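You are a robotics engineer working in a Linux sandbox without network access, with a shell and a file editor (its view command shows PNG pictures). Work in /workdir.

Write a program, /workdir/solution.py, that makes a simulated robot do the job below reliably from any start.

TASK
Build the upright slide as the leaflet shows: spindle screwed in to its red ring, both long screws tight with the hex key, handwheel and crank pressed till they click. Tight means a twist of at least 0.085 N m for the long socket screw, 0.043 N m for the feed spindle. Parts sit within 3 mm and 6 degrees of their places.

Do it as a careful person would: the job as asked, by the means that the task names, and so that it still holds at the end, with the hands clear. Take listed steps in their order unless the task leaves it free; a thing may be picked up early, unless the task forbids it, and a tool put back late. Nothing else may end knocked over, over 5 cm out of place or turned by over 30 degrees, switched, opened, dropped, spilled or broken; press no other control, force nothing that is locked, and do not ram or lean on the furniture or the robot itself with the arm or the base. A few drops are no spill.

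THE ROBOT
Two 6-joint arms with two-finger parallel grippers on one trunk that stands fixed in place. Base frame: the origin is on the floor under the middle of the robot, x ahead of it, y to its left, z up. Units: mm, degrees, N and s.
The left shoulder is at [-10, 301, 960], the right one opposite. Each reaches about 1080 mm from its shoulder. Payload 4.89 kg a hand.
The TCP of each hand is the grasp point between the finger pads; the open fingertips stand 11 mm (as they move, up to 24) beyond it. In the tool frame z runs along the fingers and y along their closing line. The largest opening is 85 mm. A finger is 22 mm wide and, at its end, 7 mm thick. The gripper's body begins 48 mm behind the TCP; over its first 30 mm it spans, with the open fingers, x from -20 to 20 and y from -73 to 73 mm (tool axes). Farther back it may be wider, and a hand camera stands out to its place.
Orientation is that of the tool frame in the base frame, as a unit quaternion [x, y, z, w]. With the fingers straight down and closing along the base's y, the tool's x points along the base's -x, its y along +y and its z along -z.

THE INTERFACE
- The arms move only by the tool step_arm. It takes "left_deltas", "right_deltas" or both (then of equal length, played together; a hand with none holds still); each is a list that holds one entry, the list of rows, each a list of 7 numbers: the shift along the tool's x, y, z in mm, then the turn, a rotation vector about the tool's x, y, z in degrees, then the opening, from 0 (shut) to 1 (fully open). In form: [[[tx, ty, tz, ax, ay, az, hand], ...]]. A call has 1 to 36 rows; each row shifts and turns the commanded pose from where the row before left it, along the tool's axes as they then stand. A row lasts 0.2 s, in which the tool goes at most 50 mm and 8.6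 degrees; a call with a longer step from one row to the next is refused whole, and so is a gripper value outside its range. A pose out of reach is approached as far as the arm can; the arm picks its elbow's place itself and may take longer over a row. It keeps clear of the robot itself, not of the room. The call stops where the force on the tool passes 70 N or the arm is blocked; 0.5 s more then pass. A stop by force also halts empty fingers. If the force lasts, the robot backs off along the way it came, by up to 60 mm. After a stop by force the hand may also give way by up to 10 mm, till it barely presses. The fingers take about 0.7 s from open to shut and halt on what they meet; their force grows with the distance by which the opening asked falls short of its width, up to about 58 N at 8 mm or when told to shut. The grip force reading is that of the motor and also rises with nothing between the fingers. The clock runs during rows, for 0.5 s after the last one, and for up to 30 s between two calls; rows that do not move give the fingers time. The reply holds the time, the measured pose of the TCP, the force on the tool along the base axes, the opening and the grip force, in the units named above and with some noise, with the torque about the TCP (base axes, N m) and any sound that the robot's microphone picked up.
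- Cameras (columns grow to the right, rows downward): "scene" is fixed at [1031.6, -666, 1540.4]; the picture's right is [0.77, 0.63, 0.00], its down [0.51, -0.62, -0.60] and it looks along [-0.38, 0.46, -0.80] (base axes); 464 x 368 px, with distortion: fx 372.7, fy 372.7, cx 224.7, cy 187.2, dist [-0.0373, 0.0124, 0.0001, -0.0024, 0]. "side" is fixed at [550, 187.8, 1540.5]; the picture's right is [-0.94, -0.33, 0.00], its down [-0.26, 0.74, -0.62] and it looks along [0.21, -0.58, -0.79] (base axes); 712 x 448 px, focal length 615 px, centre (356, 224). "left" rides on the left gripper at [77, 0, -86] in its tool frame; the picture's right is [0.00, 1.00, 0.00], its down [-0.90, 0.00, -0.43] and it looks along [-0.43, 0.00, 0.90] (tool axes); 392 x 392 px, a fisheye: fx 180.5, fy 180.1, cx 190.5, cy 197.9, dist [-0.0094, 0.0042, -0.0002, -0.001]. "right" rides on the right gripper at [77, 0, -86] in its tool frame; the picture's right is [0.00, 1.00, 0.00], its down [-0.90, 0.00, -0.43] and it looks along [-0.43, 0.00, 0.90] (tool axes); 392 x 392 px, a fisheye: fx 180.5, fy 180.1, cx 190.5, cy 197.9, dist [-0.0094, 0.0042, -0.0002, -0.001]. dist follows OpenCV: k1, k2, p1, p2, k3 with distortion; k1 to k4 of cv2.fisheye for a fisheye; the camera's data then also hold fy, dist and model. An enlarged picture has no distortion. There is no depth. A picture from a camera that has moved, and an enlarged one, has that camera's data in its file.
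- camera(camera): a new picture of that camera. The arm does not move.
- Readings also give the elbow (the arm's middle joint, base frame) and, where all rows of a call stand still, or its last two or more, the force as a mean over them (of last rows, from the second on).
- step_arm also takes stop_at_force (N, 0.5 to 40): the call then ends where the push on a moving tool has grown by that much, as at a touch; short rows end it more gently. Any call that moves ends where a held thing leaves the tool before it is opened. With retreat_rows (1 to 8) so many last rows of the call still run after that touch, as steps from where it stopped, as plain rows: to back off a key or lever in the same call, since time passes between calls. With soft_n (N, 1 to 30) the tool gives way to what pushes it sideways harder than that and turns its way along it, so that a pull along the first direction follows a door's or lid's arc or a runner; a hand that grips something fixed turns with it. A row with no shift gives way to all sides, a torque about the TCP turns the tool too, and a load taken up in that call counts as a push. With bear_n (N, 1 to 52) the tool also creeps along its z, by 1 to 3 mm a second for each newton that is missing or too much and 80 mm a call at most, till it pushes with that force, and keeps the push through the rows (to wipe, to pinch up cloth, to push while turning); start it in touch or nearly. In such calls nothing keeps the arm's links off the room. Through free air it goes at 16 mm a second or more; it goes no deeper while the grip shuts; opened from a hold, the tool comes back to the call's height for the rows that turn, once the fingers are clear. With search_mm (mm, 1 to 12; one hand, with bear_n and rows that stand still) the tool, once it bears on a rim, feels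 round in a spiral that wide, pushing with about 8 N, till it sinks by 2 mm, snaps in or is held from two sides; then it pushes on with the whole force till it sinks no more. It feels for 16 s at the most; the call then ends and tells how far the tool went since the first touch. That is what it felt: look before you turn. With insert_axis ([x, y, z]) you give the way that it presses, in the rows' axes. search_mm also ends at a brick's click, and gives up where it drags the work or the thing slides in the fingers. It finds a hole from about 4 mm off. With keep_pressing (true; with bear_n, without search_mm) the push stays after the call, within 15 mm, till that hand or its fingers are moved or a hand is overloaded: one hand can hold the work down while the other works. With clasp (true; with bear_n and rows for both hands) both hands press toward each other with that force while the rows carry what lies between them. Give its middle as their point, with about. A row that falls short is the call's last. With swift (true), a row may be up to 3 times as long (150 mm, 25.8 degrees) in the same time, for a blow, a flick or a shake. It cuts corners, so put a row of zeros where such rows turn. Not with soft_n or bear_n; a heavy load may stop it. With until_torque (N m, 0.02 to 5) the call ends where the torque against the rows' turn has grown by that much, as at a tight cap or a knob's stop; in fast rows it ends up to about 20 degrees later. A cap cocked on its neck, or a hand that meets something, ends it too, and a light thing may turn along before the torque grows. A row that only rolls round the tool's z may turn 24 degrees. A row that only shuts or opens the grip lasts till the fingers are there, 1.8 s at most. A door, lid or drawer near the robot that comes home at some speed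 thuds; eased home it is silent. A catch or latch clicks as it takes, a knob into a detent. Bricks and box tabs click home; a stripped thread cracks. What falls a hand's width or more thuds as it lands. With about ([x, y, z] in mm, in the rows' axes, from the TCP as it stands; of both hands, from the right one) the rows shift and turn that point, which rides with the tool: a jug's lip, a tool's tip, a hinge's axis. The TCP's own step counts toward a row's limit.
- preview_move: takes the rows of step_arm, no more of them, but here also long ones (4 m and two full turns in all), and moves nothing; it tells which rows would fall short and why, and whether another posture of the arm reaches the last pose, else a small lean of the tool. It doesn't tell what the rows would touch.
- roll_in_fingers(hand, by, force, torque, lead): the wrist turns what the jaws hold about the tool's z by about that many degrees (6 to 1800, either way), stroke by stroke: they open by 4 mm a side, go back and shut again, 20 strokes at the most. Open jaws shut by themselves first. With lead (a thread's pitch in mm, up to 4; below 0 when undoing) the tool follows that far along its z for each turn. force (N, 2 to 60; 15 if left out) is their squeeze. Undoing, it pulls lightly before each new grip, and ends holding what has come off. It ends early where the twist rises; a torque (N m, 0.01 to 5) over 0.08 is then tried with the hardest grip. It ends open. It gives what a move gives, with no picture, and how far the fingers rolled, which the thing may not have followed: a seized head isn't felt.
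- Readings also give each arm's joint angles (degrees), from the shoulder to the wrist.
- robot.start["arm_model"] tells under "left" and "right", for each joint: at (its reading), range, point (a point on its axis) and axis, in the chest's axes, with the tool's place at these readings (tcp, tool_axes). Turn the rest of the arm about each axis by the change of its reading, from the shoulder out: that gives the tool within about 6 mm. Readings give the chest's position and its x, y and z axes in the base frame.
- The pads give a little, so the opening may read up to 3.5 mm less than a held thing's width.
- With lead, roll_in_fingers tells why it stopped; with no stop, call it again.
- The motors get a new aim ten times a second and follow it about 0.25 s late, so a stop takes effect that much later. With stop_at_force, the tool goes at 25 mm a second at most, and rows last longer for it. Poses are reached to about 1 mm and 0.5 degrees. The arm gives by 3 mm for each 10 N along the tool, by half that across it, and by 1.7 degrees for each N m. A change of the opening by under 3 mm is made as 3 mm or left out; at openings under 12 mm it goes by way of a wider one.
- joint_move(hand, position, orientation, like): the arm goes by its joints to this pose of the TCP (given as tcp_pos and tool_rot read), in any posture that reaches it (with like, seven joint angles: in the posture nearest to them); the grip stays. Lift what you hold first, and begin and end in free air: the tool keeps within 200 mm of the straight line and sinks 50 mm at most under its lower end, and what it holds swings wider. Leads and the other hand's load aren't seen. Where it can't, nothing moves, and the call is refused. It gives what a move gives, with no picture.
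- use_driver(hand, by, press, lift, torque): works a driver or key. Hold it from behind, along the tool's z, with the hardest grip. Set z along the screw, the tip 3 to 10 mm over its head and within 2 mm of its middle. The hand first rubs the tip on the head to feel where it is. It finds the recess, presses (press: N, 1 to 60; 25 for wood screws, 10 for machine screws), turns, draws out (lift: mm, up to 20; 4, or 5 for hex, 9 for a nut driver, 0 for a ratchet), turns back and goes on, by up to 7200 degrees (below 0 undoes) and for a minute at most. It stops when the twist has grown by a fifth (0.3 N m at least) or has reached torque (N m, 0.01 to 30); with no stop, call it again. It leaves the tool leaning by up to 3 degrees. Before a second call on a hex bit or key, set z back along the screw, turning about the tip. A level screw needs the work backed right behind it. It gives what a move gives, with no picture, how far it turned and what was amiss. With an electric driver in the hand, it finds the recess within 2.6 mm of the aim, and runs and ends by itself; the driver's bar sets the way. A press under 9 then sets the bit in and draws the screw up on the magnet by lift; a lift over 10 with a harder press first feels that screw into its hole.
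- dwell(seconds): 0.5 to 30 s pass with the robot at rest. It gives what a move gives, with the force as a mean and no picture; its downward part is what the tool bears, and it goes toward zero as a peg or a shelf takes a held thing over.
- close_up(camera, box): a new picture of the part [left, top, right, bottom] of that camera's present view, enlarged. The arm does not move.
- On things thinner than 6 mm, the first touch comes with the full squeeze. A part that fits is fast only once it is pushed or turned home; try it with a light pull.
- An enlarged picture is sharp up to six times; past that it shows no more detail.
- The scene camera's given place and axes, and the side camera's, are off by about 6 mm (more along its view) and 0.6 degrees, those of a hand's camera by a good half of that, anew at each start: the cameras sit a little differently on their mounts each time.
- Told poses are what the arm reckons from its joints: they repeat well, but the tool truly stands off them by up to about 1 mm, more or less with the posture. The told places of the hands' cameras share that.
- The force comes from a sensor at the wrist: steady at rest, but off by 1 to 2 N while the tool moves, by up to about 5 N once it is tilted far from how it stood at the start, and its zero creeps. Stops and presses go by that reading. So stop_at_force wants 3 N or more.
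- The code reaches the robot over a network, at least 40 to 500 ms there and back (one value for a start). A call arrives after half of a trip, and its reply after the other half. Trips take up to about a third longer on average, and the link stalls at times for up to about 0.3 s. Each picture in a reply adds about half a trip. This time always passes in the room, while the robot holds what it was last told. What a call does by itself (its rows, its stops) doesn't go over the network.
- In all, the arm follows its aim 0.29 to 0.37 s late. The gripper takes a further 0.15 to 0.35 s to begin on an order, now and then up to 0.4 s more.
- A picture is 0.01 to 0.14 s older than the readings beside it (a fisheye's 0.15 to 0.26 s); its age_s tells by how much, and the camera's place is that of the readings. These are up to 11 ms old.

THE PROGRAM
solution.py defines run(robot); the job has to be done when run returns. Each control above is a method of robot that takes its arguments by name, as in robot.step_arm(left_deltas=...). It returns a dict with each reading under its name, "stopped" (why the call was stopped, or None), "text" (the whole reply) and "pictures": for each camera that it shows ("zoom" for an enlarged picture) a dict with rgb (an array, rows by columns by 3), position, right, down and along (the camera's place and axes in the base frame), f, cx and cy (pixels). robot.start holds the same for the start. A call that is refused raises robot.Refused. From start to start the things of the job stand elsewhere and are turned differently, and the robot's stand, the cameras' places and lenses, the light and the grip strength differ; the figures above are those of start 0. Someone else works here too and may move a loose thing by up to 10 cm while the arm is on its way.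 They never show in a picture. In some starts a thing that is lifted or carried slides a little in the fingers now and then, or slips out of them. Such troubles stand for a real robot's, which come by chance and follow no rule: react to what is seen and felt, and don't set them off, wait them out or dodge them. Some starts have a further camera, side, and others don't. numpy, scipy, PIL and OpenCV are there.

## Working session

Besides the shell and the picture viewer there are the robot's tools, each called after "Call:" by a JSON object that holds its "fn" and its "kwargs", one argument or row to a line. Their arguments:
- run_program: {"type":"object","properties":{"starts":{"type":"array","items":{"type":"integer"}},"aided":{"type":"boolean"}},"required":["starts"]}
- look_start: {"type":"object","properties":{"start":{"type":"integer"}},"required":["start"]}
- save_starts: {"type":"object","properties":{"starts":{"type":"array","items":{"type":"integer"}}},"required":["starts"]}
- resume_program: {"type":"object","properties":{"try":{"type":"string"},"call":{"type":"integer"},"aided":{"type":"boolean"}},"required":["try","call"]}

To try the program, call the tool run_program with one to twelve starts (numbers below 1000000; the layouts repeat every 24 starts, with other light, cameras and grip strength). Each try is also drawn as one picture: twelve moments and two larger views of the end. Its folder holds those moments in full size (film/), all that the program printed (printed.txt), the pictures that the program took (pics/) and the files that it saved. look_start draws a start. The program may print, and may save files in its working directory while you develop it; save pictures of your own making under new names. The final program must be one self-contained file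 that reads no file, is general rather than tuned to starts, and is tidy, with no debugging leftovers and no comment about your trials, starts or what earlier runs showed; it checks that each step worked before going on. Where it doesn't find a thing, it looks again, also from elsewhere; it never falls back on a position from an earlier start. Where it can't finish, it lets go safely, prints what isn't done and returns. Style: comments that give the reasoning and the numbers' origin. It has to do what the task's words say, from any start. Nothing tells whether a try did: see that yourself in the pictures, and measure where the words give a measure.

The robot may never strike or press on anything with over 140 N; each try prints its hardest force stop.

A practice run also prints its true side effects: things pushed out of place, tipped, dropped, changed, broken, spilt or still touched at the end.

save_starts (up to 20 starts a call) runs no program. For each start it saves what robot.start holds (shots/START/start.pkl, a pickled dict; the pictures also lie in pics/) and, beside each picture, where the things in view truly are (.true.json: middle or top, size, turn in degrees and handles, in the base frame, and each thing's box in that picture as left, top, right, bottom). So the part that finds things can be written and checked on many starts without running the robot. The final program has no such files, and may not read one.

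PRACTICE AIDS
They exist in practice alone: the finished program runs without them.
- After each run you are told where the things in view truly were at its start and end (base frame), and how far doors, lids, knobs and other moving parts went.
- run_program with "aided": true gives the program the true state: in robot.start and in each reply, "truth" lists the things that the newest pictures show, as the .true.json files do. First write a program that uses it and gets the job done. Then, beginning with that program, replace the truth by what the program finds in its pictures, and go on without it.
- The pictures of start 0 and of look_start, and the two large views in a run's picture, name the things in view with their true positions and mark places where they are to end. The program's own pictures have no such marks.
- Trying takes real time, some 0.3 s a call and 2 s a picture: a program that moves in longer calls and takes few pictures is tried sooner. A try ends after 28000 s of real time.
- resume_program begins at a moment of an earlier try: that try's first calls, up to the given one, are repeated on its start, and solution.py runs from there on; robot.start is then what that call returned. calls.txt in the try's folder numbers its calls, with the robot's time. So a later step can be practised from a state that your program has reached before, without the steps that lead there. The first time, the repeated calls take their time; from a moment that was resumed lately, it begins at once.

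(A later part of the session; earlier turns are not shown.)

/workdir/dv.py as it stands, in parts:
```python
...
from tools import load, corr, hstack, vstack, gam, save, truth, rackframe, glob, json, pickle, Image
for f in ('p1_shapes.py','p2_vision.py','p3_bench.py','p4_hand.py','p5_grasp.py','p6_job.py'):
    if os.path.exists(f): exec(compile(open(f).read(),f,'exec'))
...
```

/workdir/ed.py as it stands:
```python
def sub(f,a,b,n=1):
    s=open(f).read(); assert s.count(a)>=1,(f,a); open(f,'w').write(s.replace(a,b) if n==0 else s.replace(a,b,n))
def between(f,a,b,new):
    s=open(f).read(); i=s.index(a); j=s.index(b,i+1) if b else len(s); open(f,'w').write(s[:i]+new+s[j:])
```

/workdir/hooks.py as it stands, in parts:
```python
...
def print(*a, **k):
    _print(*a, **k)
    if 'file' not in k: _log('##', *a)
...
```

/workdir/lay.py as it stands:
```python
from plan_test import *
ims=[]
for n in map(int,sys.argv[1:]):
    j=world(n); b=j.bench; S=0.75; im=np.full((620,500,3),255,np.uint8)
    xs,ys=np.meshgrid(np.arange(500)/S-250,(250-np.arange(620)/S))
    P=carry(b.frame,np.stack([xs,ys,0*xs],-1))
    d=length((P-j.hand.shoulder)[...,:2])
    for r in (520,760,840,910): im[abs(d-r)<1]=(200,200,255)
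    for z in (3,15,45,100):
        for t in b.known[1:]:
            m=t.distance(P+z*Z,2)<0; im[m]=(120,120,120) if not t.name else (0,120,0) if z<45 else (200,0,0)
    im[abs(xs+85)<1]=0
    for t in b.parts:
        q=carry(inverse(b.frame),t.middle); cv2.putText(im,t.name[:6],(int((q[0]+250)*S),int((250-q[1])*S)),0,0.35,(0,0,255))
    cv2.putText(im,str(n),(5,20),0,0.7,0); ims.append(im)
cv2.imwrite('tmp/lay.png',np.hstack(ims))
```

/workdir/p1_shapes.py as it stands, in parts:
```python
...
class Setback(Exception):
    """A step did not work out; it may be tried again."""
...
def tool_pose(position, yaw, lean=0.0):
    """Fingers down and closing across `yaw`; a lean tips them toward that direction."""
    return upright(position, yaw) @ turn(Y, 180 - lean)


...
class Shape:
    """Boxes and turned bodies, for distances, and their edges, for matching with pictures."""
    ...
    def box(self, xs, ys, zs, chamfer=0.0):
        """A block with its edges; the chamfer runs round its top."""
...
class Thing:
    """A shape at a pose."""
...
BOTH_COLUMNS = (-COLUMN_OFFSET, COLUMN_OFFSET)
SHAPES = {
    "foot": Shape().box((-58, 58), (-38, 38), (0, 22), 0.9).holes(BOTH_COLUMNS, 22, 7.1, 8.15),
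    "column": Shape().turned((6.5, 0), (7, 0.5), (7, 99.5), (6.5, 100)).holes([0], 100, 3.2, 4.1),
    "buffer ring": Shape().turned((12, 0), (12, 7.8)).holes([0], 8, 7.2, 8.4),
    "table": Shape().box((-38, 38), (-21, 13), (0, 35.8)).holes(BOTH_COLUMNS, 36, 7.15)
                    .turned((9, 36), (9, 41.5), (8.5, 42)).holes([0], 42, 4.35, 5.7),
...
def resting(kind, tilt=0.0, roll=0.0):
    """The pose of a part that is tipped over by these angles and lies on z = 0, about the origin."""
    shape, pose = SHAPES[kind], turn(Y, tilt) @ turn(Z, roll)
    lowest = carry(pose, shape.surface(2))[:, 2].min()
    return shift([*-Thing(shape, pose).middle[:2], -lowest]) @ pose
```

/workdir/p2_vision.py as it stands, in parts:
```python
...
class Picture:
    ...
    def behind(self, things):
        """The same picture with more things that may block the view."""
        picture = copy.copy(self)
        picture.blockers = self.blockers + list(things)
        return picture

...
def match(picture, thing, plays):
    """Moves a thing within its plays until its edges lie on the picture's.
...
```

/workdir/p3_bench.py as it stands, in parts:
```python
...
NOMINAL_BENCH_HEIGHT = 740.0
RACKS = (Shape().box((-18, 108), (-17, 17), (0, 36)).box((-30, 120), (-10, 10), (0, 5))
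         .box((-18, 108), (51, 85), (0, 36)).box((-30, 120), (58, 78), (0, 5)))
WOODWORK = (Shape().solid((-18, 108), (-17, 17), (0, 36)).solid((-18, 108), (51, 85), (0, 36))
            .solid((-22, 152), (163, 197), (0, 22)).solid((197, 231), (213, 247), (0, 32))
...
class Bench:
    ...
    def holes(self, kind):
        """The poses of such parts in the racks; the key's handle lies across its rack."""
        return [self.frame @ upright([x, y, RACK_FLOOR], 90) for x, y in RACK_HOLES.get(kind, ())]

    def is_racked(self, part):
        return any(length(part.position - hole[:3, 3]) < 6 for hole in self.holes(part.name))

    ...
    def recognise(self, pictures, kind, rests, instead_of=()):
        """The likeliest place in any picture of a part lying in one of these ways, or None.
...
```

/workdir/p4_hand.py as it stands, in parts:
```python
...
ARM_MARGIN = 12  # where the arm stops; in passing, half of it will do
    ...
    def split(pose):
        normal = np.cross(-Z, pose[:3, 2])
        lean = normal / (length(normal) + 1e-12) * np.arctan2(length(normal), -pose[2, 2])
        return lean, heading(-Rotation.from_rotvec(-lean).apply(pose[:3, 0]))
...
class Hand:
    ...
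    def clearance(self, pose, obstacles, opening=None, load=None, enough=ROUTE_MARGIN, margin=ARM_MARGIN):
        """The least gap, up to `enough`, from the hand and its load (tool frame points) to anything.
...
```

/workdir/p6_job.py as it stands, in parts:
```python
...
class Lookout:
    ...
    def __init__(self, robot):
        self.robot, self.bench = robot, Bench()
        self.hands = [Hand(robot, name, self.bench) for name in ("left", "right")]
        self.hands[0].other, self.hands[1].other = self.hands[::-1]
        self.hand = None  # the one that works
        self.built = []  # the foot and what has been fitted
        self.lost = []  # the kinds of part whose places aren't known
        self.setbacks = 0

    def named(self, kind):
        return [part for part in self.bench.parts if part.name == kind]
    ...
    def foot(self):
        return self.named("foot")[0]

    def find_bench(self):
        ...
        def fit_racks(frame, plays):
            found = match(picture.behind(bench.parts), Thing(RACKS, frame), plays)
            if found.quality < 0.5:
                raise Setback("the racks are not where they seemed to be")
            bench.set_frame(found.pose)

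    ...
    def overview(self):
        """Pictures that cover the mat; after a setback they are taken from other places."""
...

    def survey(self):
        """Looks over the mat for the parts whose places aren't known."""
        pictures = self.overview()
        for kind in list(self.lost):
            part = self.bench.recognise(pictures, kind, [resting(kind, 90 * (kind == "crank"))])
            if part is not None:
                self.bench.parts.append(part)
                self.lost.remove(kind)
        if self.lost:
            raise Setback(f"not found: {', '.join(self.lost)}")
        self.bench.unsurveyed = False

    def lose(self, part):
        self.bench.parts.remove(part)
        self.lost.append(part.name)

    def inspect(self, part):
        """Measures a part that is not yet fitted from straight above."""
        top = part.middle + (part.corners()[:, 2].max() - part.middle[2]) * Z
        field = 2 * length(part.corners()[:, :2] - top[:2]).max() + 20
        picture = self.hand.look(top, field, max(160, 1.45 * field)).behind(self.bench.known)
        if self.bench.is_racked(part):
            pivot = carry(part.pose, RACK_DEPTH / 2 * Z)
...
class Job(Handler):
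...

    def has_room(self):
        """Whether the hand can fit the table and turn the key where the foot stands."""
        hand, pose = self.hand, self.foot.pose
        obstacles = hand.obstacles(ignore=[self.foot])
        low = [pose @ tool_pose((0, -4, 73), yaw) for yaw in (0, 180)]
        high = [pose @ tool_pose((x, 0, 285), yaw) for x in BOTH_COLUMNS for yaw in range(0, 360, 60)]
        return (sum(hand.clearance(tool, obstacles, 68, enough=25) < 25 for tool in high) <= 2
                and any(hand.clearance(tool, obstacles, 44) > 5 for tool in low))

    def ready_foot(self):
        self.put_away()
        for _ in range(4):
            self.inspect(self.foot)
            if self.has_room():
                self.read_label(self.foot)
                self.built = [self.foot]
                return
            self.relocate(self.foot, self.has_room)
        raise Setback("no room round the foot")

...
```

```bash
cd /workdir && python3 - <<'E'
from ed import *
between('p3_bench.py','RACKS = (Shape()','WOODWORK','''RACKS = (Shape().box((-18, 108), (-17, 17), (0, 36)).box((-18, 108), (51, 85), (0, 36))
         .holes([0, 45], 104, 3.2, 4.1, 6.5, 7))  # with the tops of the columns that stand there
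''')
sub('p6_job.py','match(picture.behind(bench.parts), Thing(RACKS, frame), plays)','match(picture, Thing(RACKS, frame), plays)')
between('p6_job.py','    def survey(self):','    def lose(self','''    def survey(self):
        """Looks over the mat for the parts whose places aren't known, the large ones first."""
        self.pictures = self.pictures[-12:] + self.overview()
        for kind in sorted(self.lost, key=lambda kind: -np.prod(SHAPES[kind].high - SHAPES[kind].low)):
            part = self.bench.recognise(self.pictures, kind, [resting(kind, 90 * (kind == "crank"))])
            if part is not None:
                self.bench.parts.append(part)
                self.lost.remove(kind)
        if self.lost:
            missing = ", ".join(self.lost)
            # It may have been taken for another part, so the next survey starts afresh.
            for part in self.loose():
                self.lose(part)
            raise Setback(f"not found: {missing}")
        self.bench.unsurveyed, self.pictures = False, []

    def loose(self):
        """The parts that lie on the mat."""
        return [part for part in self.bench.parts
                if part not in self.built and part is not self.hand.held and not self.bench.is_racked(part)]

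''')
sub('p6_job.py','''        self.setbacks = 0

''','''        self.pictures = []  # of surveys that did not find them all
        self.setbacks = 0

''')
between('p6_job.py','    def has_room(self):','    def ready_foot','''    def has_room(self):
        """Whether the hand can fit the table, lift the screws in and turn the key where the foot stands."""
        hand, pose = self.hand, self.foot.pose
        obstacles = hand.obstacles(ignore=[self.foot])
        low = [pose @ tool_pose((0, -4, 73), yaw) for yaw in (0, 180)]
        high = [pose @ tool_pose((x, 0, z), yaw) for x in BOTH_COLUMNS for z in (235, 310) for yaw in range(0, 360, 60)]
        # The driver leans the hand by up to 3 degrees, which swings the wrist 18 mm aside.
        cramped = [hand.clearance(tool, obstacles, 68, enough=25, margin=ARM_MARGIN + 15) < 25 for tool in high]
        return sum(cramped) <= 4 and any(hand.clearance(tool, obstacles, 44) > 5 for tool in low)

''')
E
cat > mockall.sh <<'E'
#!/bin/bash
cd /workdir; python3 mock.py 0 2 4 6 8 10 12 14 16 18 20 22 > tmp/m1.txt 2>&1 & python3 mock.py 1 3 5 7 9 11 13 15 17 19 21 23 > tmp/m2.txt 2>&1; wait
cat tmp/m1.txt tmp/m2.txt | sort -n | sed -e 's/>>Not done: \([^;]*\);[^|]*/NOT DONE \1 /' -e 's/>>The upright slide is built./OK/' | python3 -c "
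import sys,itertools
for l in sys.stdin: print(' | '.join(k for k,_ in itertools.groupby(l.rstrip().split(' | '))))"
E
chmod +x mockall.sh; ./mockall.sh; python3 lay.py 9 12 15 18
```

```text
0 | OK | 397 calls 78 pics 1164s cpu 17
1 | relocate table 15 | OK | 415 calls 80 pics 1223s cpu 16
2 | relocate crank 15 | OK | 416 calls 80 pics 1237s cpu 16
3 | relocate head plate 25 | OK | 453 calls 87 pics 1296s cpu 16
4 | relocate buffer ring 25 | OK | 418 calls 80 pics 1228s cpu 15
5 | >>  setback: the thrust ring is out of reach | NOT DONE fitting the thrust ring | 190 calls 47 pics 459s cpu 54
6 | relocate collar 25 | OK | 425 calls 80 pics 1262s cpu 26
7 | relocate foot 0 | OK | 418 calls 80 pics 1218s cpu 14
8 | relocate buffer ring 35 | relocate table 15 | OK | 428 calls 82 pics 1265s cpu 17
9 | >>  setback: no better place for the foot | NOT DONE setting out the foot | 45 calls 21 pics 73s cpu 7
10 | relocate crank 0 | OK | 411 calls 80 pics 1179s cpu 16
11 | relocate foot 0 | relocate buffer ring 25 | relocate head plate 0 | relocate collar 25 | OK | 472 calls 86 pics 1335s cpu 37
12 | relocate foot 0 | relocate buffer ring 25 | >>  setback: the thrust ring is out of reach | NOT DONE fitting the thrust ring | 223 calls 51 pics 534s cpu 59
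13 | OK | 400 calls 78 pics 1165s cpu 15
14 | OK | 394 calls 78 pics 1157s cpu 14
15 | relocate foot 0 | >>  setback: the key is out of reach | NOT DONE fitting the thrust ring | 223 calls 55 pics 518s cpu 24
16 | relocate crank 0 | OK | 416 calls 80 pics 1186s cpu 16
17 | relocate foot 0 | relocate crank 15 | OK | 437 calls 82 pics 1232s cpu 16
18 | >>  setback: the table is out of reach | NOT DONE fitting the table | 144 calls 39 pics 249s cpu 9
19 | relocate head plate 35 | relocate crank 25 | OK | 427 calls 82 pics 1231s cpu 20
20 | OK | 394 calls 78 pics 1153s cpu 16
21 | >>  setback: the foot is out of reach | NOT DONE setting out the foot | 44 calls 21 pics 69s cpu 6
22 | relocate crank 0 | OK | 411 calls 80 pics 1187s cpu 14
23 | relocate head plate 25 | relocate crank 0 | OK | 434 calls 82 pics 1233s cpu 16
```

View /workdir/tmp/lay.png

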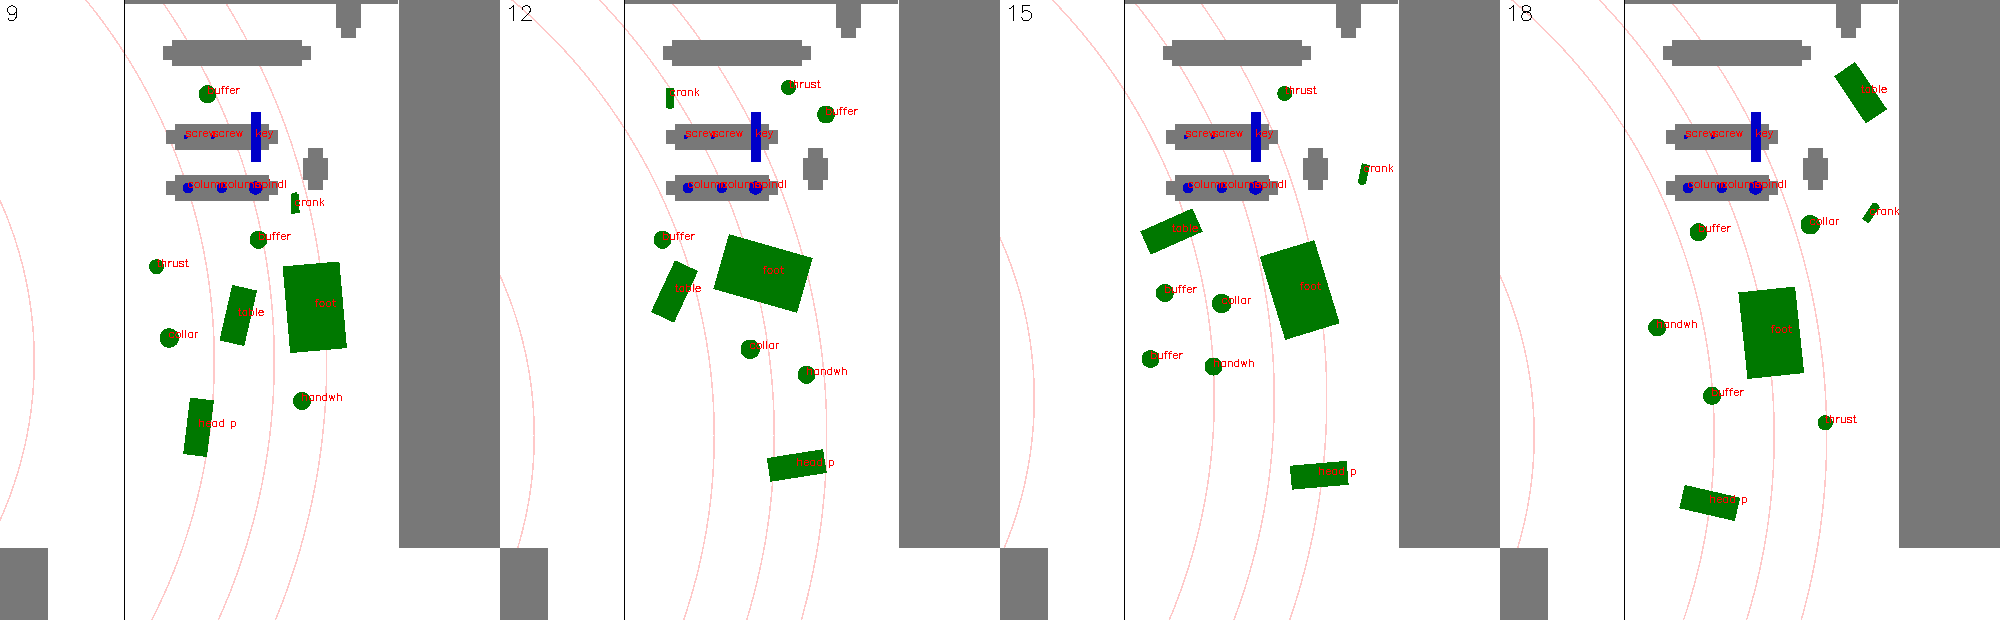

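```bash
cd /workdir; wc -l p*.py; cat p1_shapes.py
```

```text
  290 p1_shapes.py
  254 p2_vision.py
  145 p3_bench.py
  445 p4_hand.py
   97 p5_grasp.py
  591 p6_job.py
   38 plan_test.py
 1860 total
"""Builds the upright slide of the leaflet with one arm and its hand camera.

The program finds the bench by its bolted racks, calibrates the hand camera on the columns
that stand there and surveys the loose parts.  Each part is then measured from straight above,
picked up, measured again in the fingers, and lowered onto its freshly measured seat until it
is felt to rest at the right height.

Units are mm, degrees and N.  Poses are 4x4 matrices, in the base frame unless said otherwise.
"""
import copy
import functools
import itertools
import re
from collections import namedtuple

import cv2
import numpy as np
from scipy import ndimage
from scipy.optimize import least_squares
from scipy.spatial.transform import Rotation


class Setback(Exception):
    """A step did not work out; it may be tried again."""


class Dropped(Setback):
    """A part has left the fingers."""

    def __init__(self, part):
        super().__init__(f"the {part.name} left the fingers")
        self.part = part


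# ------------------------------------------------------------------------------------ poses

X, Y, Z = np.eye(3)


def shift(vector):
    pose = np.eye(4)
    pose[:3, 3] = vector
    return pose


def turn(axis, degrees, pivot=(0, 0, 0)):
    pose = np.eye(4)
    pose[:3, :3] = cv2.Rodrigues(np.radians(degrees) * np.asarray(axis, float))[0]
    pose[:3, 3] = pivot - pose[:3, :3] @ pivot
    return pose


def upright(position, yaw=0.0):
    return shift(position) @ turn(Z, yaw)


def tool_pose(position, yaw, lean=0.0):
    """Fingers down and closing across `yaw`; a lean tips them toward that direction."""
    return upright(position, yaw) @ turn(Y, 180 - lean)


def moved_to(pose, position):
    return shift(position - pose[:3, 3]) @ pose


def carry(pose, points):
    return np.asarray(points, float) @ pose[:3, :3].T + pose[:3, 3]


def inverse(pose):
    return np.linalg.inv(pose)


def length(vectors):
    return np.linalg.norm(vectors, axis=-1)


def heading(vector):
    return np.degrees(np.arctan2(vector[1], vector[0]))


def wrapped(degrees):
    return (degrees + 180) % 360 - 180


def rotation_between(start, end):
    """The rotation vector from one pose to another, in the first one's axes."""
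    return Rotation.from_matrix(start[:3, :3].T @ end[:3, :3]).as_rotvec(degrees=True)


# ----------------------------------------------------------------------------------- shapes

class Shape:
    """Boxes and turned bodies, for distances, and their edges, for matching with pictures."""

    def __init__(self):
        self.middles, self.halves, self.is_round = [], [], []
        self.low, self.high = np.full(3, np.inf), np.full(3, -np.inf)
        self.circles, self.lines, self.barrels = [], [], []
        self.fillets = []

    def solid(self, xs, ys, zs, is_round=False):
        low, high = np.sort(np.array([xs, ys, zs], float)).T
        self.low, self.high = np.minimum(self.low, low), np.maximum(self.high, high)
        self.middles.append((low + high) / 2)
        self.halves.append((high - low) / 2)
        self.is_round.append(is_round)
        return self

    def box(self, xs, ys, zs, chamfer=0.0):
        """A block with its edges; the chamfer runs round its top."""
        def outline(inset, z):
            return [np.array([xs[i] + inset * (1 - 2 * i), ys[j] + inset * (1 - 2 * j), z])
                    for i, j in ((0, 0), (1, 0), (1, 1), (0, 1))]
        loops = [outline(0, zs[0]), outline(0, zs[1] - chamfer)]
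        self.lines += zip(*loops)
        for loop in loops + [outline(chamfer, zs[1])] * (chamfer > 0):
            self.lines += zip(loop, loop[1:] + loop[:1])
        return self.solid(xs, ys, zs)

    def rounded(self, xs, ys, zs, radius):
        """A block with rounded edges, which show only where they are part of its outline."""
        sides = np.array([xs, ys, zs], float)
        for along in range(3):
            for signs in itertools.product((-1, 1), repeat=2):
                outward = np.insert(signs, along, 0)
                middle = sides.mean(1) + outward * (np.ptp(sides, axis=1) / 2 - radius)
                half = np.eye(3)[along] * (np.ptp(sides[along]) / 2 - radius)
                self.fillets.append((middle - half, middle + half, radius, outward))
        return self.solid(*sides + np.array([0.3, -0.3]) * radius)

    def turned(self, *profile):
        """A body of revolution about z from its (radius, height) profile, bottom to top."""
        self.circles += [(np.array([0.0, 0.0, z]), radius) for radius, z in profile]
        for (r0, z0), (r1, z1) in zip(profile, profile[1:]):
            radius = min(r0, r1)
            if z1 > z0:
                self.solid((-radius, radius), (-radius, radius), (z0, z1), is_round=True)
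                self.barrels += [(radius, z0, z1)] * (r0 == r1)
        return self

    def holes(self, xs, z, *radii):
        """The mouths of holes along the x axis: each has a circle for its bore and its chamfer."""
        self.circles += [(np.array([x, 0.0, z]), radius) for x in xs for radius in radii]
        return self

    def distance(self, points):
        """The signed distance of points, given in the shape's frame, from its surface."""
        halves, is_round = np.array(self.halves), np.array(self.is_round)
        offset = abs(points[..., None, :] - np.array(self.middles))
        beyond = offset - halves
        radial = np.hypot(offset[..., 0], offset[..., 1]) - halves[:, 0]
        beyond[..., 0] = np.where(is_round, radial, beyond[..., 0])
        beyond[..., 1] = np.where(is_round, -np.inf, beyond[..., 1])
        return (length(np.maximum(beyond, 0)) + np.minimum(beyond.max(-1), 0)).min(-1)

    def surface(self, spacing):
        """Points spread over the outside of every solid."""
        points = []
        for middle, half, is_round in zip(self.middles, self.halves, self.is_round):
            axes = [np.linspace(-1, 1, int(np.ceil(2 * h / spacing)) + 1) for h in half]
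            grid = np.stack(np.meshgrid(*axes), -1).reshape(-1, 3)
            grid = grid[abs(grid).max(1) == 1]
            if is_round:
                grid[:, :2] /= np.maximum(1, length(grid[:, :2]))[:, None]
            points.append(middle + grid * half)
        return np.vstack(points)

    def edges(self, eye, spacing):
        """Points on all edges and on the outlines seen from `eye`, with their tangents."""
        lines, points, tangents = list(self.lines), [], []
        for radius, z0, z1 in self.barrels:
            if length(eye[:2]) > radius:
                for side in (-1, 1):
                    angle = np.arctan2(eye[1], eye[0]) + side * np.arccos(radius / length(eye[:2]))
                    base = radius * np.array([np.cos(angle), np.sin(angle), 0])
                    lines.append((base + z0 * Z, base + z1 * Z))
        for start, end, radius, outward in self.fillets:
            normal = np.cross(end - start, eye - start)
            normal *= np.sign(normal @ outward) / length(normal)
            if (normal * outward >= 0).all():
                lines.append((start + radius * normal, end + radius * normal))
        for start, end in lines:
            count = max(1, int(length(end - start) / spacing))
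            points.append(start + np.outer((np.arange(count) + 0.5) / count, end - start))
            tangents.append(np.tile((end - start) / length(end - start), (count, 1)))
        for middle, radius in self.circles:
            # Small circles get more than their share of points: they mark where parts mate.
            count = 4 * max(8, int(np.pi * radius / spacing / 2))
            angles = np.arange(count) * 2 * np.pi / count
            outward = np.outer(np.cos(angles), X) + np.outer(np.sin(angles), Y)
            points.append(middle + radius * outward)
            tangents.append(np.cross(Z, outward))
        return np.vstack(points), np.vstack(tangents)


class Thing:
    """A shape at a pose."""

    def __init__(self, shape, pose, name=""):
        self.shape, self.pose, self.name = shape, pose, name

    @property
    def position(self):
        return self.pose[:3, 3]

    @property
    def middle(self):
        return carry(self.pose, (self.shape.low + self.shape.high) / 2)

    def corners(self):
        return carry(self.pose, list(itertools.product(*zip(self.shape.low, self.shape.high))))

    def distance(self, points, within=np.inf):
        """Signed distances; those of `within` and more are not worked out."""
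        local = carry(inverse(self.pose), points)
        near = ((local > self.shape.low - within) & (local < self.shape.high + within)).all(-1)
        result = np.full(near.shape, float(within))
        if near.any():
            result[near] = self.shape.distance(local[near])
        return result


def suppose(thing, pose, question):
    """The answer to a question if the thing were at this pose."""
    was, thing.pose = thing.pose, pose
    try:
        return question()
    finally:
        thing.pose = was


def in_sight(points, eye, things):
    """Which points are not hidden from the eye by any of the things."""
    rays = eye - points
    # Fine steps near the point catch its own part; later ones are finer than a finger is thick.
    steps = np.concatenate([[0.7, 1.5, 2.5, 4], np.arange(6, length(rays).min() - 30, 4)])
    samples = points[:, None] + (rays / length(rays)[:, None])[:, None] * steps[:, None]
    seen = np.ones(len(points), bool)
    low, high = samples.min((0, 1)), samples.max((0, 1))
    for thing in things:
        corners = thing.corners()
        if (corners.max(0) > low).all() and (corners.min(0) < high).all():
            seen[seen] = (thing.distance(samples[seen], within=1) > -0.1).all(1)
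    return seen


def face(*radii):
    """Circles about the origin: the end of a rod or the mouth of a hole."""
    rim = max(radii)
    return Shape().holes([0], 0, *radii).solid((-rim, rim), (-rim, rim), (-0.1, 0), is_round=True)


# The parts, as measured in enlarged pictures.  Each stands on its origin as it does in the
# finished slide, with x along the line of the columns and the label and the slots toward -y.
COLUMN_OFFSET = 24.0
CRANK_OFFSET = 19.0
BOTH_COLUMNS = (-COLUMN_OFFSET, COLUMN_OFFSET)
SHAPES = {
    "foot": Shape().box((-58, 58), (-38, 38), (0, 22), 0.9).holes(BOTH_COLUMNS, 22, 7.1, 8.15),
    "column": Shape().turned((6.5, 0), (7, 0.5), (7, 99.5), (6.5, 100)).holes([0], 100, 3.2, 4.1),
    "buffer ring": Shape().turned((12, 0), (12, 7.8)).holes([0], 8, 7.2, 8.4),
    "table": Shape().box((-38, 38), (-21, 13), (0, 35.8)).holes(BOTH_COLUMNS, 36, 7.15)
                    .turned((9, 36), (9, 41.5), (8.5, 42)).holes([0], 42, 4.35, 5.7),
    "spindle": Shape().turned((4.2, 0), (5, 0.8), (5, 37.5), (9, 37.5), (9, 43.3), (5, 43.5),
                              (5, 75.3), (4, 75.5), (4, 84.1), (3.05, 85)),
    "thrust ring": Shape().turned((10, 0), (10, 6.6), (9.6, 7)).holes([0], 7, 5.1, 6.25),
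    "head plate": Shape().box((-38, 38), (-16, 16), (0, 16), 0.8).holes([0], 16, 5.1, 5.9)
                         .holes(BOTH_COLUMNS, 16, 3.3, 4),
    "screw": Shape().turned((2.4, 0), (3, 0.6), (3, 118), (5, 118), (5, 123.5), (4.5, 124))
                    .holes([0], 124, 2.8),
    "key": Shape().turned((2.7, 0), (2.7, 70), (7.7, 70), (7.7, 91))
                  .rounded((-34, 34), (-8, 8), (90, 106), 4),
    "collar": Shape().turned((13, 0), (13, 11.8)).holes([0], 12, 5.1, 5.7),
    "handwheel": Shape().turned((12, 0), (27, 6), (27, 15), (26, 16)).holes([0], 16, 4.05, 4.55)
                        .holes([CRANK_OFFSET], 16, 3.15),
    "crank": Shape().turned((2.4, 0), (3, 0.6), (3, 8), (6.4, 8), (6.4, 34.2), (4.7, 36)),
}
# Faces to aim by.
FOOT_HOLE, COLUMN_TOP, NUT_MOUTH = face(7.1, 8.15), face(3.2, 4.1, 6.5, 7), face(4.35, 5.7, 8.5, 9)
PLATE_HOLE, SCREW_HEAD, COLLAR_TOP = face(3.3, 4), face(2.8, 4.5, 5), face(5.1, 5.7, 13)
SPINDLE_TOP, CRANK_HOLE = face(3.05, 4).holes([0], -9.6, 5), face(3.15)
ROUND_PARTS = ("column", "buffer ring", "spindle", "thrust ring", "screw", "collar", "handwheel", "crank")


def resting(kind, tilt=0.0, roll=0.0):
    """The pose of a part that is tipped over by these angles and lies on z = 0, about the origin."""
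    shape, pose = SHAPES[kind], turn(Y, tilt) @ turn(Z, roll)
    lowest = carry(pose, shape.surface(2))[:, 2].min()
    return shift([*-Thing(shape, pose).middle[:2], -lowest]) @ pose
```

```bash
cd /workdir; cat p2_vision.py
```

```text
# ----------------------------------------------------------------------------------- vision

def camera_pose(data):
    pose = np.eye(4)
    pose[:3] = np.array([data["right"], data["down"], data["along"], data["position"]], float).T
    return pose


def project(lens, pose, points):
    """Pixels of points, for a camera with these lens data at this pose."""
    local = carry(inverse(pose), points)
    off_axis = length(local[..., :2]) + 1e-9
    if lens.get("model") == "fisheye":
        radius = np.arctan2(off_axis, local[..., 2])
    else:
        radius = np.minimum(off_axis / np.maximum(local[..., 2], 1e-6), 20)
    k1, k2 = lens.get("dist", (0, 0))[:2]
    scale = radius * (1 + k1 * radius ** 2 + k2 * radius ** 4) / off_axis
    focal = np.array([lens["f"], lens.get("fy", lens["f"])])
    return local[..., :2] * scale[..., None] * focal + [lens["cx"], lens["cy"]]


def sample(image, pixels):
    """The image at an array of pixels; zero outside it."""
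    flat = pixels.reshape(-1, 2).astype(np.float32)
    rows = np.resize(flat, (-(-len(flat) // 1024), 1024, 2))  # OpenCV limits a map's sides
    values = cv2.remap(image, rows, None, cv2.INTER_LINEAR)
    return values.reshape(-1, *image.shape[2:])[:len(flat)].reshape(pixels.shape[:-1] + image.shape[2:])


def smooth(image, sigma):
    return cv2.GaussianBlur(image, (0, 0), sigma)


def edge_map(tone, blur):
    """Edge direction as a doubled angle, about 1 long on any clear edge, light or dark.

    Doubling makes an edge count the same whichever side is brighter, as shiny parts need.
    """
    soft = smooth(tone, blur)
    dx, dy = (cv2.Sobel(soft, cv2.CV_32F, *order, scale=1 / 8) for order in ((1, 0), (0, 1)))
    energy = (dx * dx + dy * dy).sum(-1)
    grain = 3 * np.median(energy) + (0.012 / blur) ** 2
    doubled = np.dstack([(dx * dx - dy * dy).sum(-1), 2 * (dx * dy).sum(-1)])
    return doubled / (0.5 * energy + smooth(energy, 1.5 * blur) + grain)[..., None]


class Picture:
    """A picture with its camera's pose and the things that may block the view."""

    def __init__(self, data, pose=None, tool=None, blockers=()):
        self.lens, self.tool, self.blockers = data, tool, list(blockers)
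        self.pose = camera_pose(data) if pose is None else pose
        # On a log scale, black parts show their edges as well as bright ones do.
        self.tone = np.log(np.asarray(data["rgb"], np.float32) + 8)
        self.edge_maps = {}

    @property
    def eye(self):
        return self.pose[:3, 3]

    def project(self, points):
        return project(self.lens, self.pose, points)

    def behind(self, things):
        """The same picture with more things that may block the view."""
        picture = copy.copy(self)
        picture.blockers = self.blockers + list(things)
        return picture

    def ray(self, pixels):
        """The directions of pixels of an enlarged picture."""
        across = (pixels - [self.lens["cx"], self.lens["cy"]]) / self.lens["f"]
        return across @ self.pose[:3, :2].T + self.pose[:3, 2]

    def holds(self, pixels, margin=3):
        return ((pixels > margin) & (pixels < np.array(self.tone.shape[1::-1]) - 1 - margin)).all(-1)

    def colours(self):
        """Log ratios green/red and green/blue and log brightness, all relative to the green mat.

        Set against the mat, they depend neither on the light nor on the camera's colour cast.
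        """
        colours = smooth(self.tone, 0.8) @ np.float32([[-1, 0, 0], [1, 1, 1], [0, -1, 0]])
        mat = (colours[..., 0] > 0.27) & (colours[..., 1] > 0.04)
        return colours - (np.median(colours[mat], 0) if mat.any() else np.float32([0.4, 0.2, 4.3]))

    def unblocked(self):
        """1 where an enlarged picture shows the room and 0 where it shows the hand and its load."""
        size = np.array(self.tone.shape[1::-1])
        pixels = (np.stack(np.meshgrid(range(50), range(50)), -1) + 0.5) * size / 50
        points = self.eye + self.ray(pixels)[..., None, :] * np.arange(40, 240, 6)[:, None]
        hidden = np.zeros((50, 50), bool)
        for thing in self.blockers:
            hidden |= (thing.distance(points, within=4) < 3).any(-1)
        return cv2.resize(np.float32(~hidden), size)

    def likeness(self, colour, points):
        """How nearly each point shows this colour, from 0 to 1; 0 where it can't be seen."""
        mean, spread = np.float32(colour)
        image = np.exp(-(((self.colours - mean) / spread) ** 2).sum(-1) / 2)
        return sample(np.minimum(1.5 * image, 1) * self.unblocked, self.project(points))

    def edge_strength(self, pixels, normals, blur):
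        """How well the picture shows an edge with this normal at each pixel, up to about 1."""
        if blur not in self.edge_maps:
            self.edge_maps[blur] = edge_map(self.tone, blur)
        nx, ny = normals[..., 0], normals[..., 1]
        doubled = sample(self.edge_maps[blur], pixels)
        return doubled[..., 0] * (nx * nx - ny * ny) + doubled[..., 1] * 2 * nx * ny


# One way in which a thing may be off: a shift along the axis or, with a pivot, a turn about it.
Play = namedtuple("Play", "axis span pivot", defaults=[None])
Match = namedtuple("Match", "pose quality amounts")


def displaced(pose, plays, amounts):
    for play, amount in zip(plays, amounts):
        step = shift(play.axis * amount) if play.pivot is None else turn(play.axis, amount, play.pivot)
        pose = step @ pose
    return pose


def flat_play(middle, reach, yaw=0.0):
    """The plays of a thing that rests on a level face; turns come first, so the pivot holds."""
    return [Play(Z, yaw, np.array(middle))] * (yaw > 0) + [Play(X, reach), Play(Y, reach)]


class Outline:
    """The edges of a thing that a picture should show, and how they move with its plays."""

    def __init__(self, picture, itself, plays, amounts):
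        self.picture, self.start, self.plays = picture, itself.pose, plays
        shape, here = itself.shape, displaced(itself.pose, plays, amounts)
        spacing = length(shape.high - shape.low) / 90
        points, tangents = shape.edges(carry(inverse(here), picture.eye), spacing)
        world = carry(here, points)
        rays = world - picture.eye
        end_on = length(np.cross(tangents @ here[:3, :3].T, rays)) < 0.2 * length(rays)
        keep = picture.holds(picture.project(world)) & ~end_on
        if keep.any():
            others = [thing for thing in picture.blockers if thing is not itself]
            keep[keep] = in_sight(world[keep], picture.eye, [Thing(shape, here), *others])
        self.points, self.tangents = points[keep], tangents[keep]

    def at(self, amounts):
        """Pixels, their normals, and the pixels' motion per unit of each play."""
        def pixels(points, change=0):
            return self.picture.project(carry(displaced(self.start, self.plays, amounts + change), points))
        base = pixels(self.points)
        along = pixels(self.points + 0.1 * self.tangents) - base
        normals = along[:, ::-1] * [1, -1] / (length(along)[:, None] + 1e-9)
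        motion = [(pixels(self.points, 0.1 * unit) - base) / 0.1 for unit in np.eye(len(amounts))]
        return base, normals, np.stack(motion, -1)


def match(picture, thing, plays):
    """Moves a thing within its plays until its edges lie on the picture's.

    A grid search on blurred edges proposes places, least squares refines each, and the one with
    the greatest share of its edges in the picture wins: that share is the quality.
    """
    spans, nothing = np.array([play.span for play in plays], float), np.zeros(len(plays))
    outline = Outline(picture, thing, plays, nothing)
    if len(outline.points) < 20:
        return Match(thing.pose, 0.0, nothing)
    pixels, normals, motion = outline.at(nothing)
    reach = spans * np.sqrt((motion ** 2).sum(1).mean(0))
    for blur in (1.5, 2.2, 3.3, 5, 7.5):
        counts = 2 * np.round(reach / (1.3 * blur)).astype(int) + 1
        if counts.prod() < 12000:
            break
    axes = [np.linspace(-span, span, n) if n > 1 else [0.0] for span, n in zip(spans, counts)]
    grid = np.stack(np.meshgrid(*axes, indexing="ij"), -1)
    few = np.random.default_rng(0).permutation(len(pixels))[:160]
    trial = pixels[few] + np.tensordot(grid, motion[few], ([-1], [-1]))
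    score = picture.edge_strength(trial, normals[few], blur).mean(-1)
    peaks = score == ndimage.maximum_filter(score, 3)
    results = []
    for amounts in grid[peaks][np.argsort(-score[peaks])[:4]]:
        outline = Outline(picture, thing, plays, amounts)
        if len(outline.points) >= 20:
            results.append(refine(outline, amounts, spans, blur))
    return max(results, key=lambda result: result.quality, default=Match(thing.pose, 0.0, nothing))


def refine(outline, amounts, spans, first_blur):
    """Pulls each edge point toward the nearest strong edge across it, at ever finer blur."""
    picture = outline.picture
    for blur in [blur for blur in (7.5, 5, 3.3, 2.2, 1.5, 1, 1) if blur <= first_blur]:
        offsets = np.linspace(-2.5, 2.5, 21) * blur
        for _ in range(2):
            pixels, normals, motion = outline.at(amounts)
            across = pixels[:, None] + normals[:, None] * offsets[:, None]
            strength = picture.edge_strength(across, normals[:, None], blur)
            best = (strength * np.exp(-(offsets / blur) ** 2 / 18)).argmax(1)
            miss, height = offsets[best], np.clip(strength.max(1), 0, 1)
            slope, change = np.einsum("ni,nik->nk", normals, motion), np.zeros(len(amounts))
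            for _ in range(4):
                weight = height ** 2 / (1 + ((miss - slope @ change) / (0.7 * blur)) ** 2)
                # Errors of the model are shared by its points, so they count as 20 measurements.
                weight *= 20 / len(weight) / blur ** 2
                prior = np.diag((2 / spans) ** 2)
                change = np.linalg.solve(slope.T * weight @ slope + prior,
                                         slope.T * weight @ miss - prior @ amounts)
            amounts = amounts + change
    pixels, normals, _ = outline.at(amounts)
    near = pixels[:, None] + normals[:, None] * np.array([-0.8, 0, 0.8])[:, None]
    quality = np.clip(picture.edge_strength(near, normals[:, None], 1).max(1) / 0.5, 0, 1).mean()
    return Match(displaced(outline.start, outline.plays, amounts), float(quality), amounts)


def edge_fit(picture, thing):
    """The mean strength of the picture's edges along a thing's, as it stands."""
    outline = Outline(picture, thing, [Play(X, 1)], np.zeros(1))
    if len(outline.points) == 0:
        return 0.0
    pixels, normals, _ = outline.at(np.zeros(1))
    return picture.edge_strength(pixels, normals, 1.5).mean()


def footprints(evidence, grid, shape, rest, yaws, count):
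    """The poses at which a shape's footprint is best filled with evidence and set off from its
    surroundings, each with a score of up to 1.

    `evidence` runs from -1 to 1 over a regular `grid` of points, whose columns follow the base's
    x and whose rows its y.  `rest` sets the shape down on z = 0, about the origin.
    """
    cell = grid[0, 1, 0] - grid[0, 0, 0]
    thing = Thing(shape, rest)
    half = int(length(thing.corners()[:, :2]).max() / cell) + 4
    steps = np.arange(-half, half + 1) * cell
    heights = np.linspace(0, thing.corners()[:, 2].max(), 7)
    gap = thing.distance(np.stack(np.meshgrid(steps, steps, heights), -1), 4 * cell).min(-1)
    inside, around = gap < 0, (gap > cell / 2) & (gap < 3.5 * cell)
    template = np.float32(inside / inside.sum() - around / around.sum()) / 2
    scores = []
    for yaw in yaws:
        turned = cv2.warpAffine(template, cv2.getRotationMatrix2D((half, half), -yaw, 1), template.shape)
        scores.append(cv2.filter2D(np.float32(evidence), -1, turned, borderType=cv2.BORDER_CONSTANT))
    best, which = np.max(scores, 0), np.argmax(scores, 0)
    peaks = np.argwhere(best == ndimage.maximum_filter(best, half))
    peaks = sorted(map(tuple, peaks), key=lambda peak: -best[peak])[:count]
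    return [(best[peak], upright(grid[peak], yaws[which[peak]]) @ rest) for peak in peaks]


def level_grid(middle, reach, cell):
    steps = np.arange(-reach, reach, cell)
    return np.stack(np.meshgrid(steps, steps, [0.0]), -1)[:, :, 0] + middle
```

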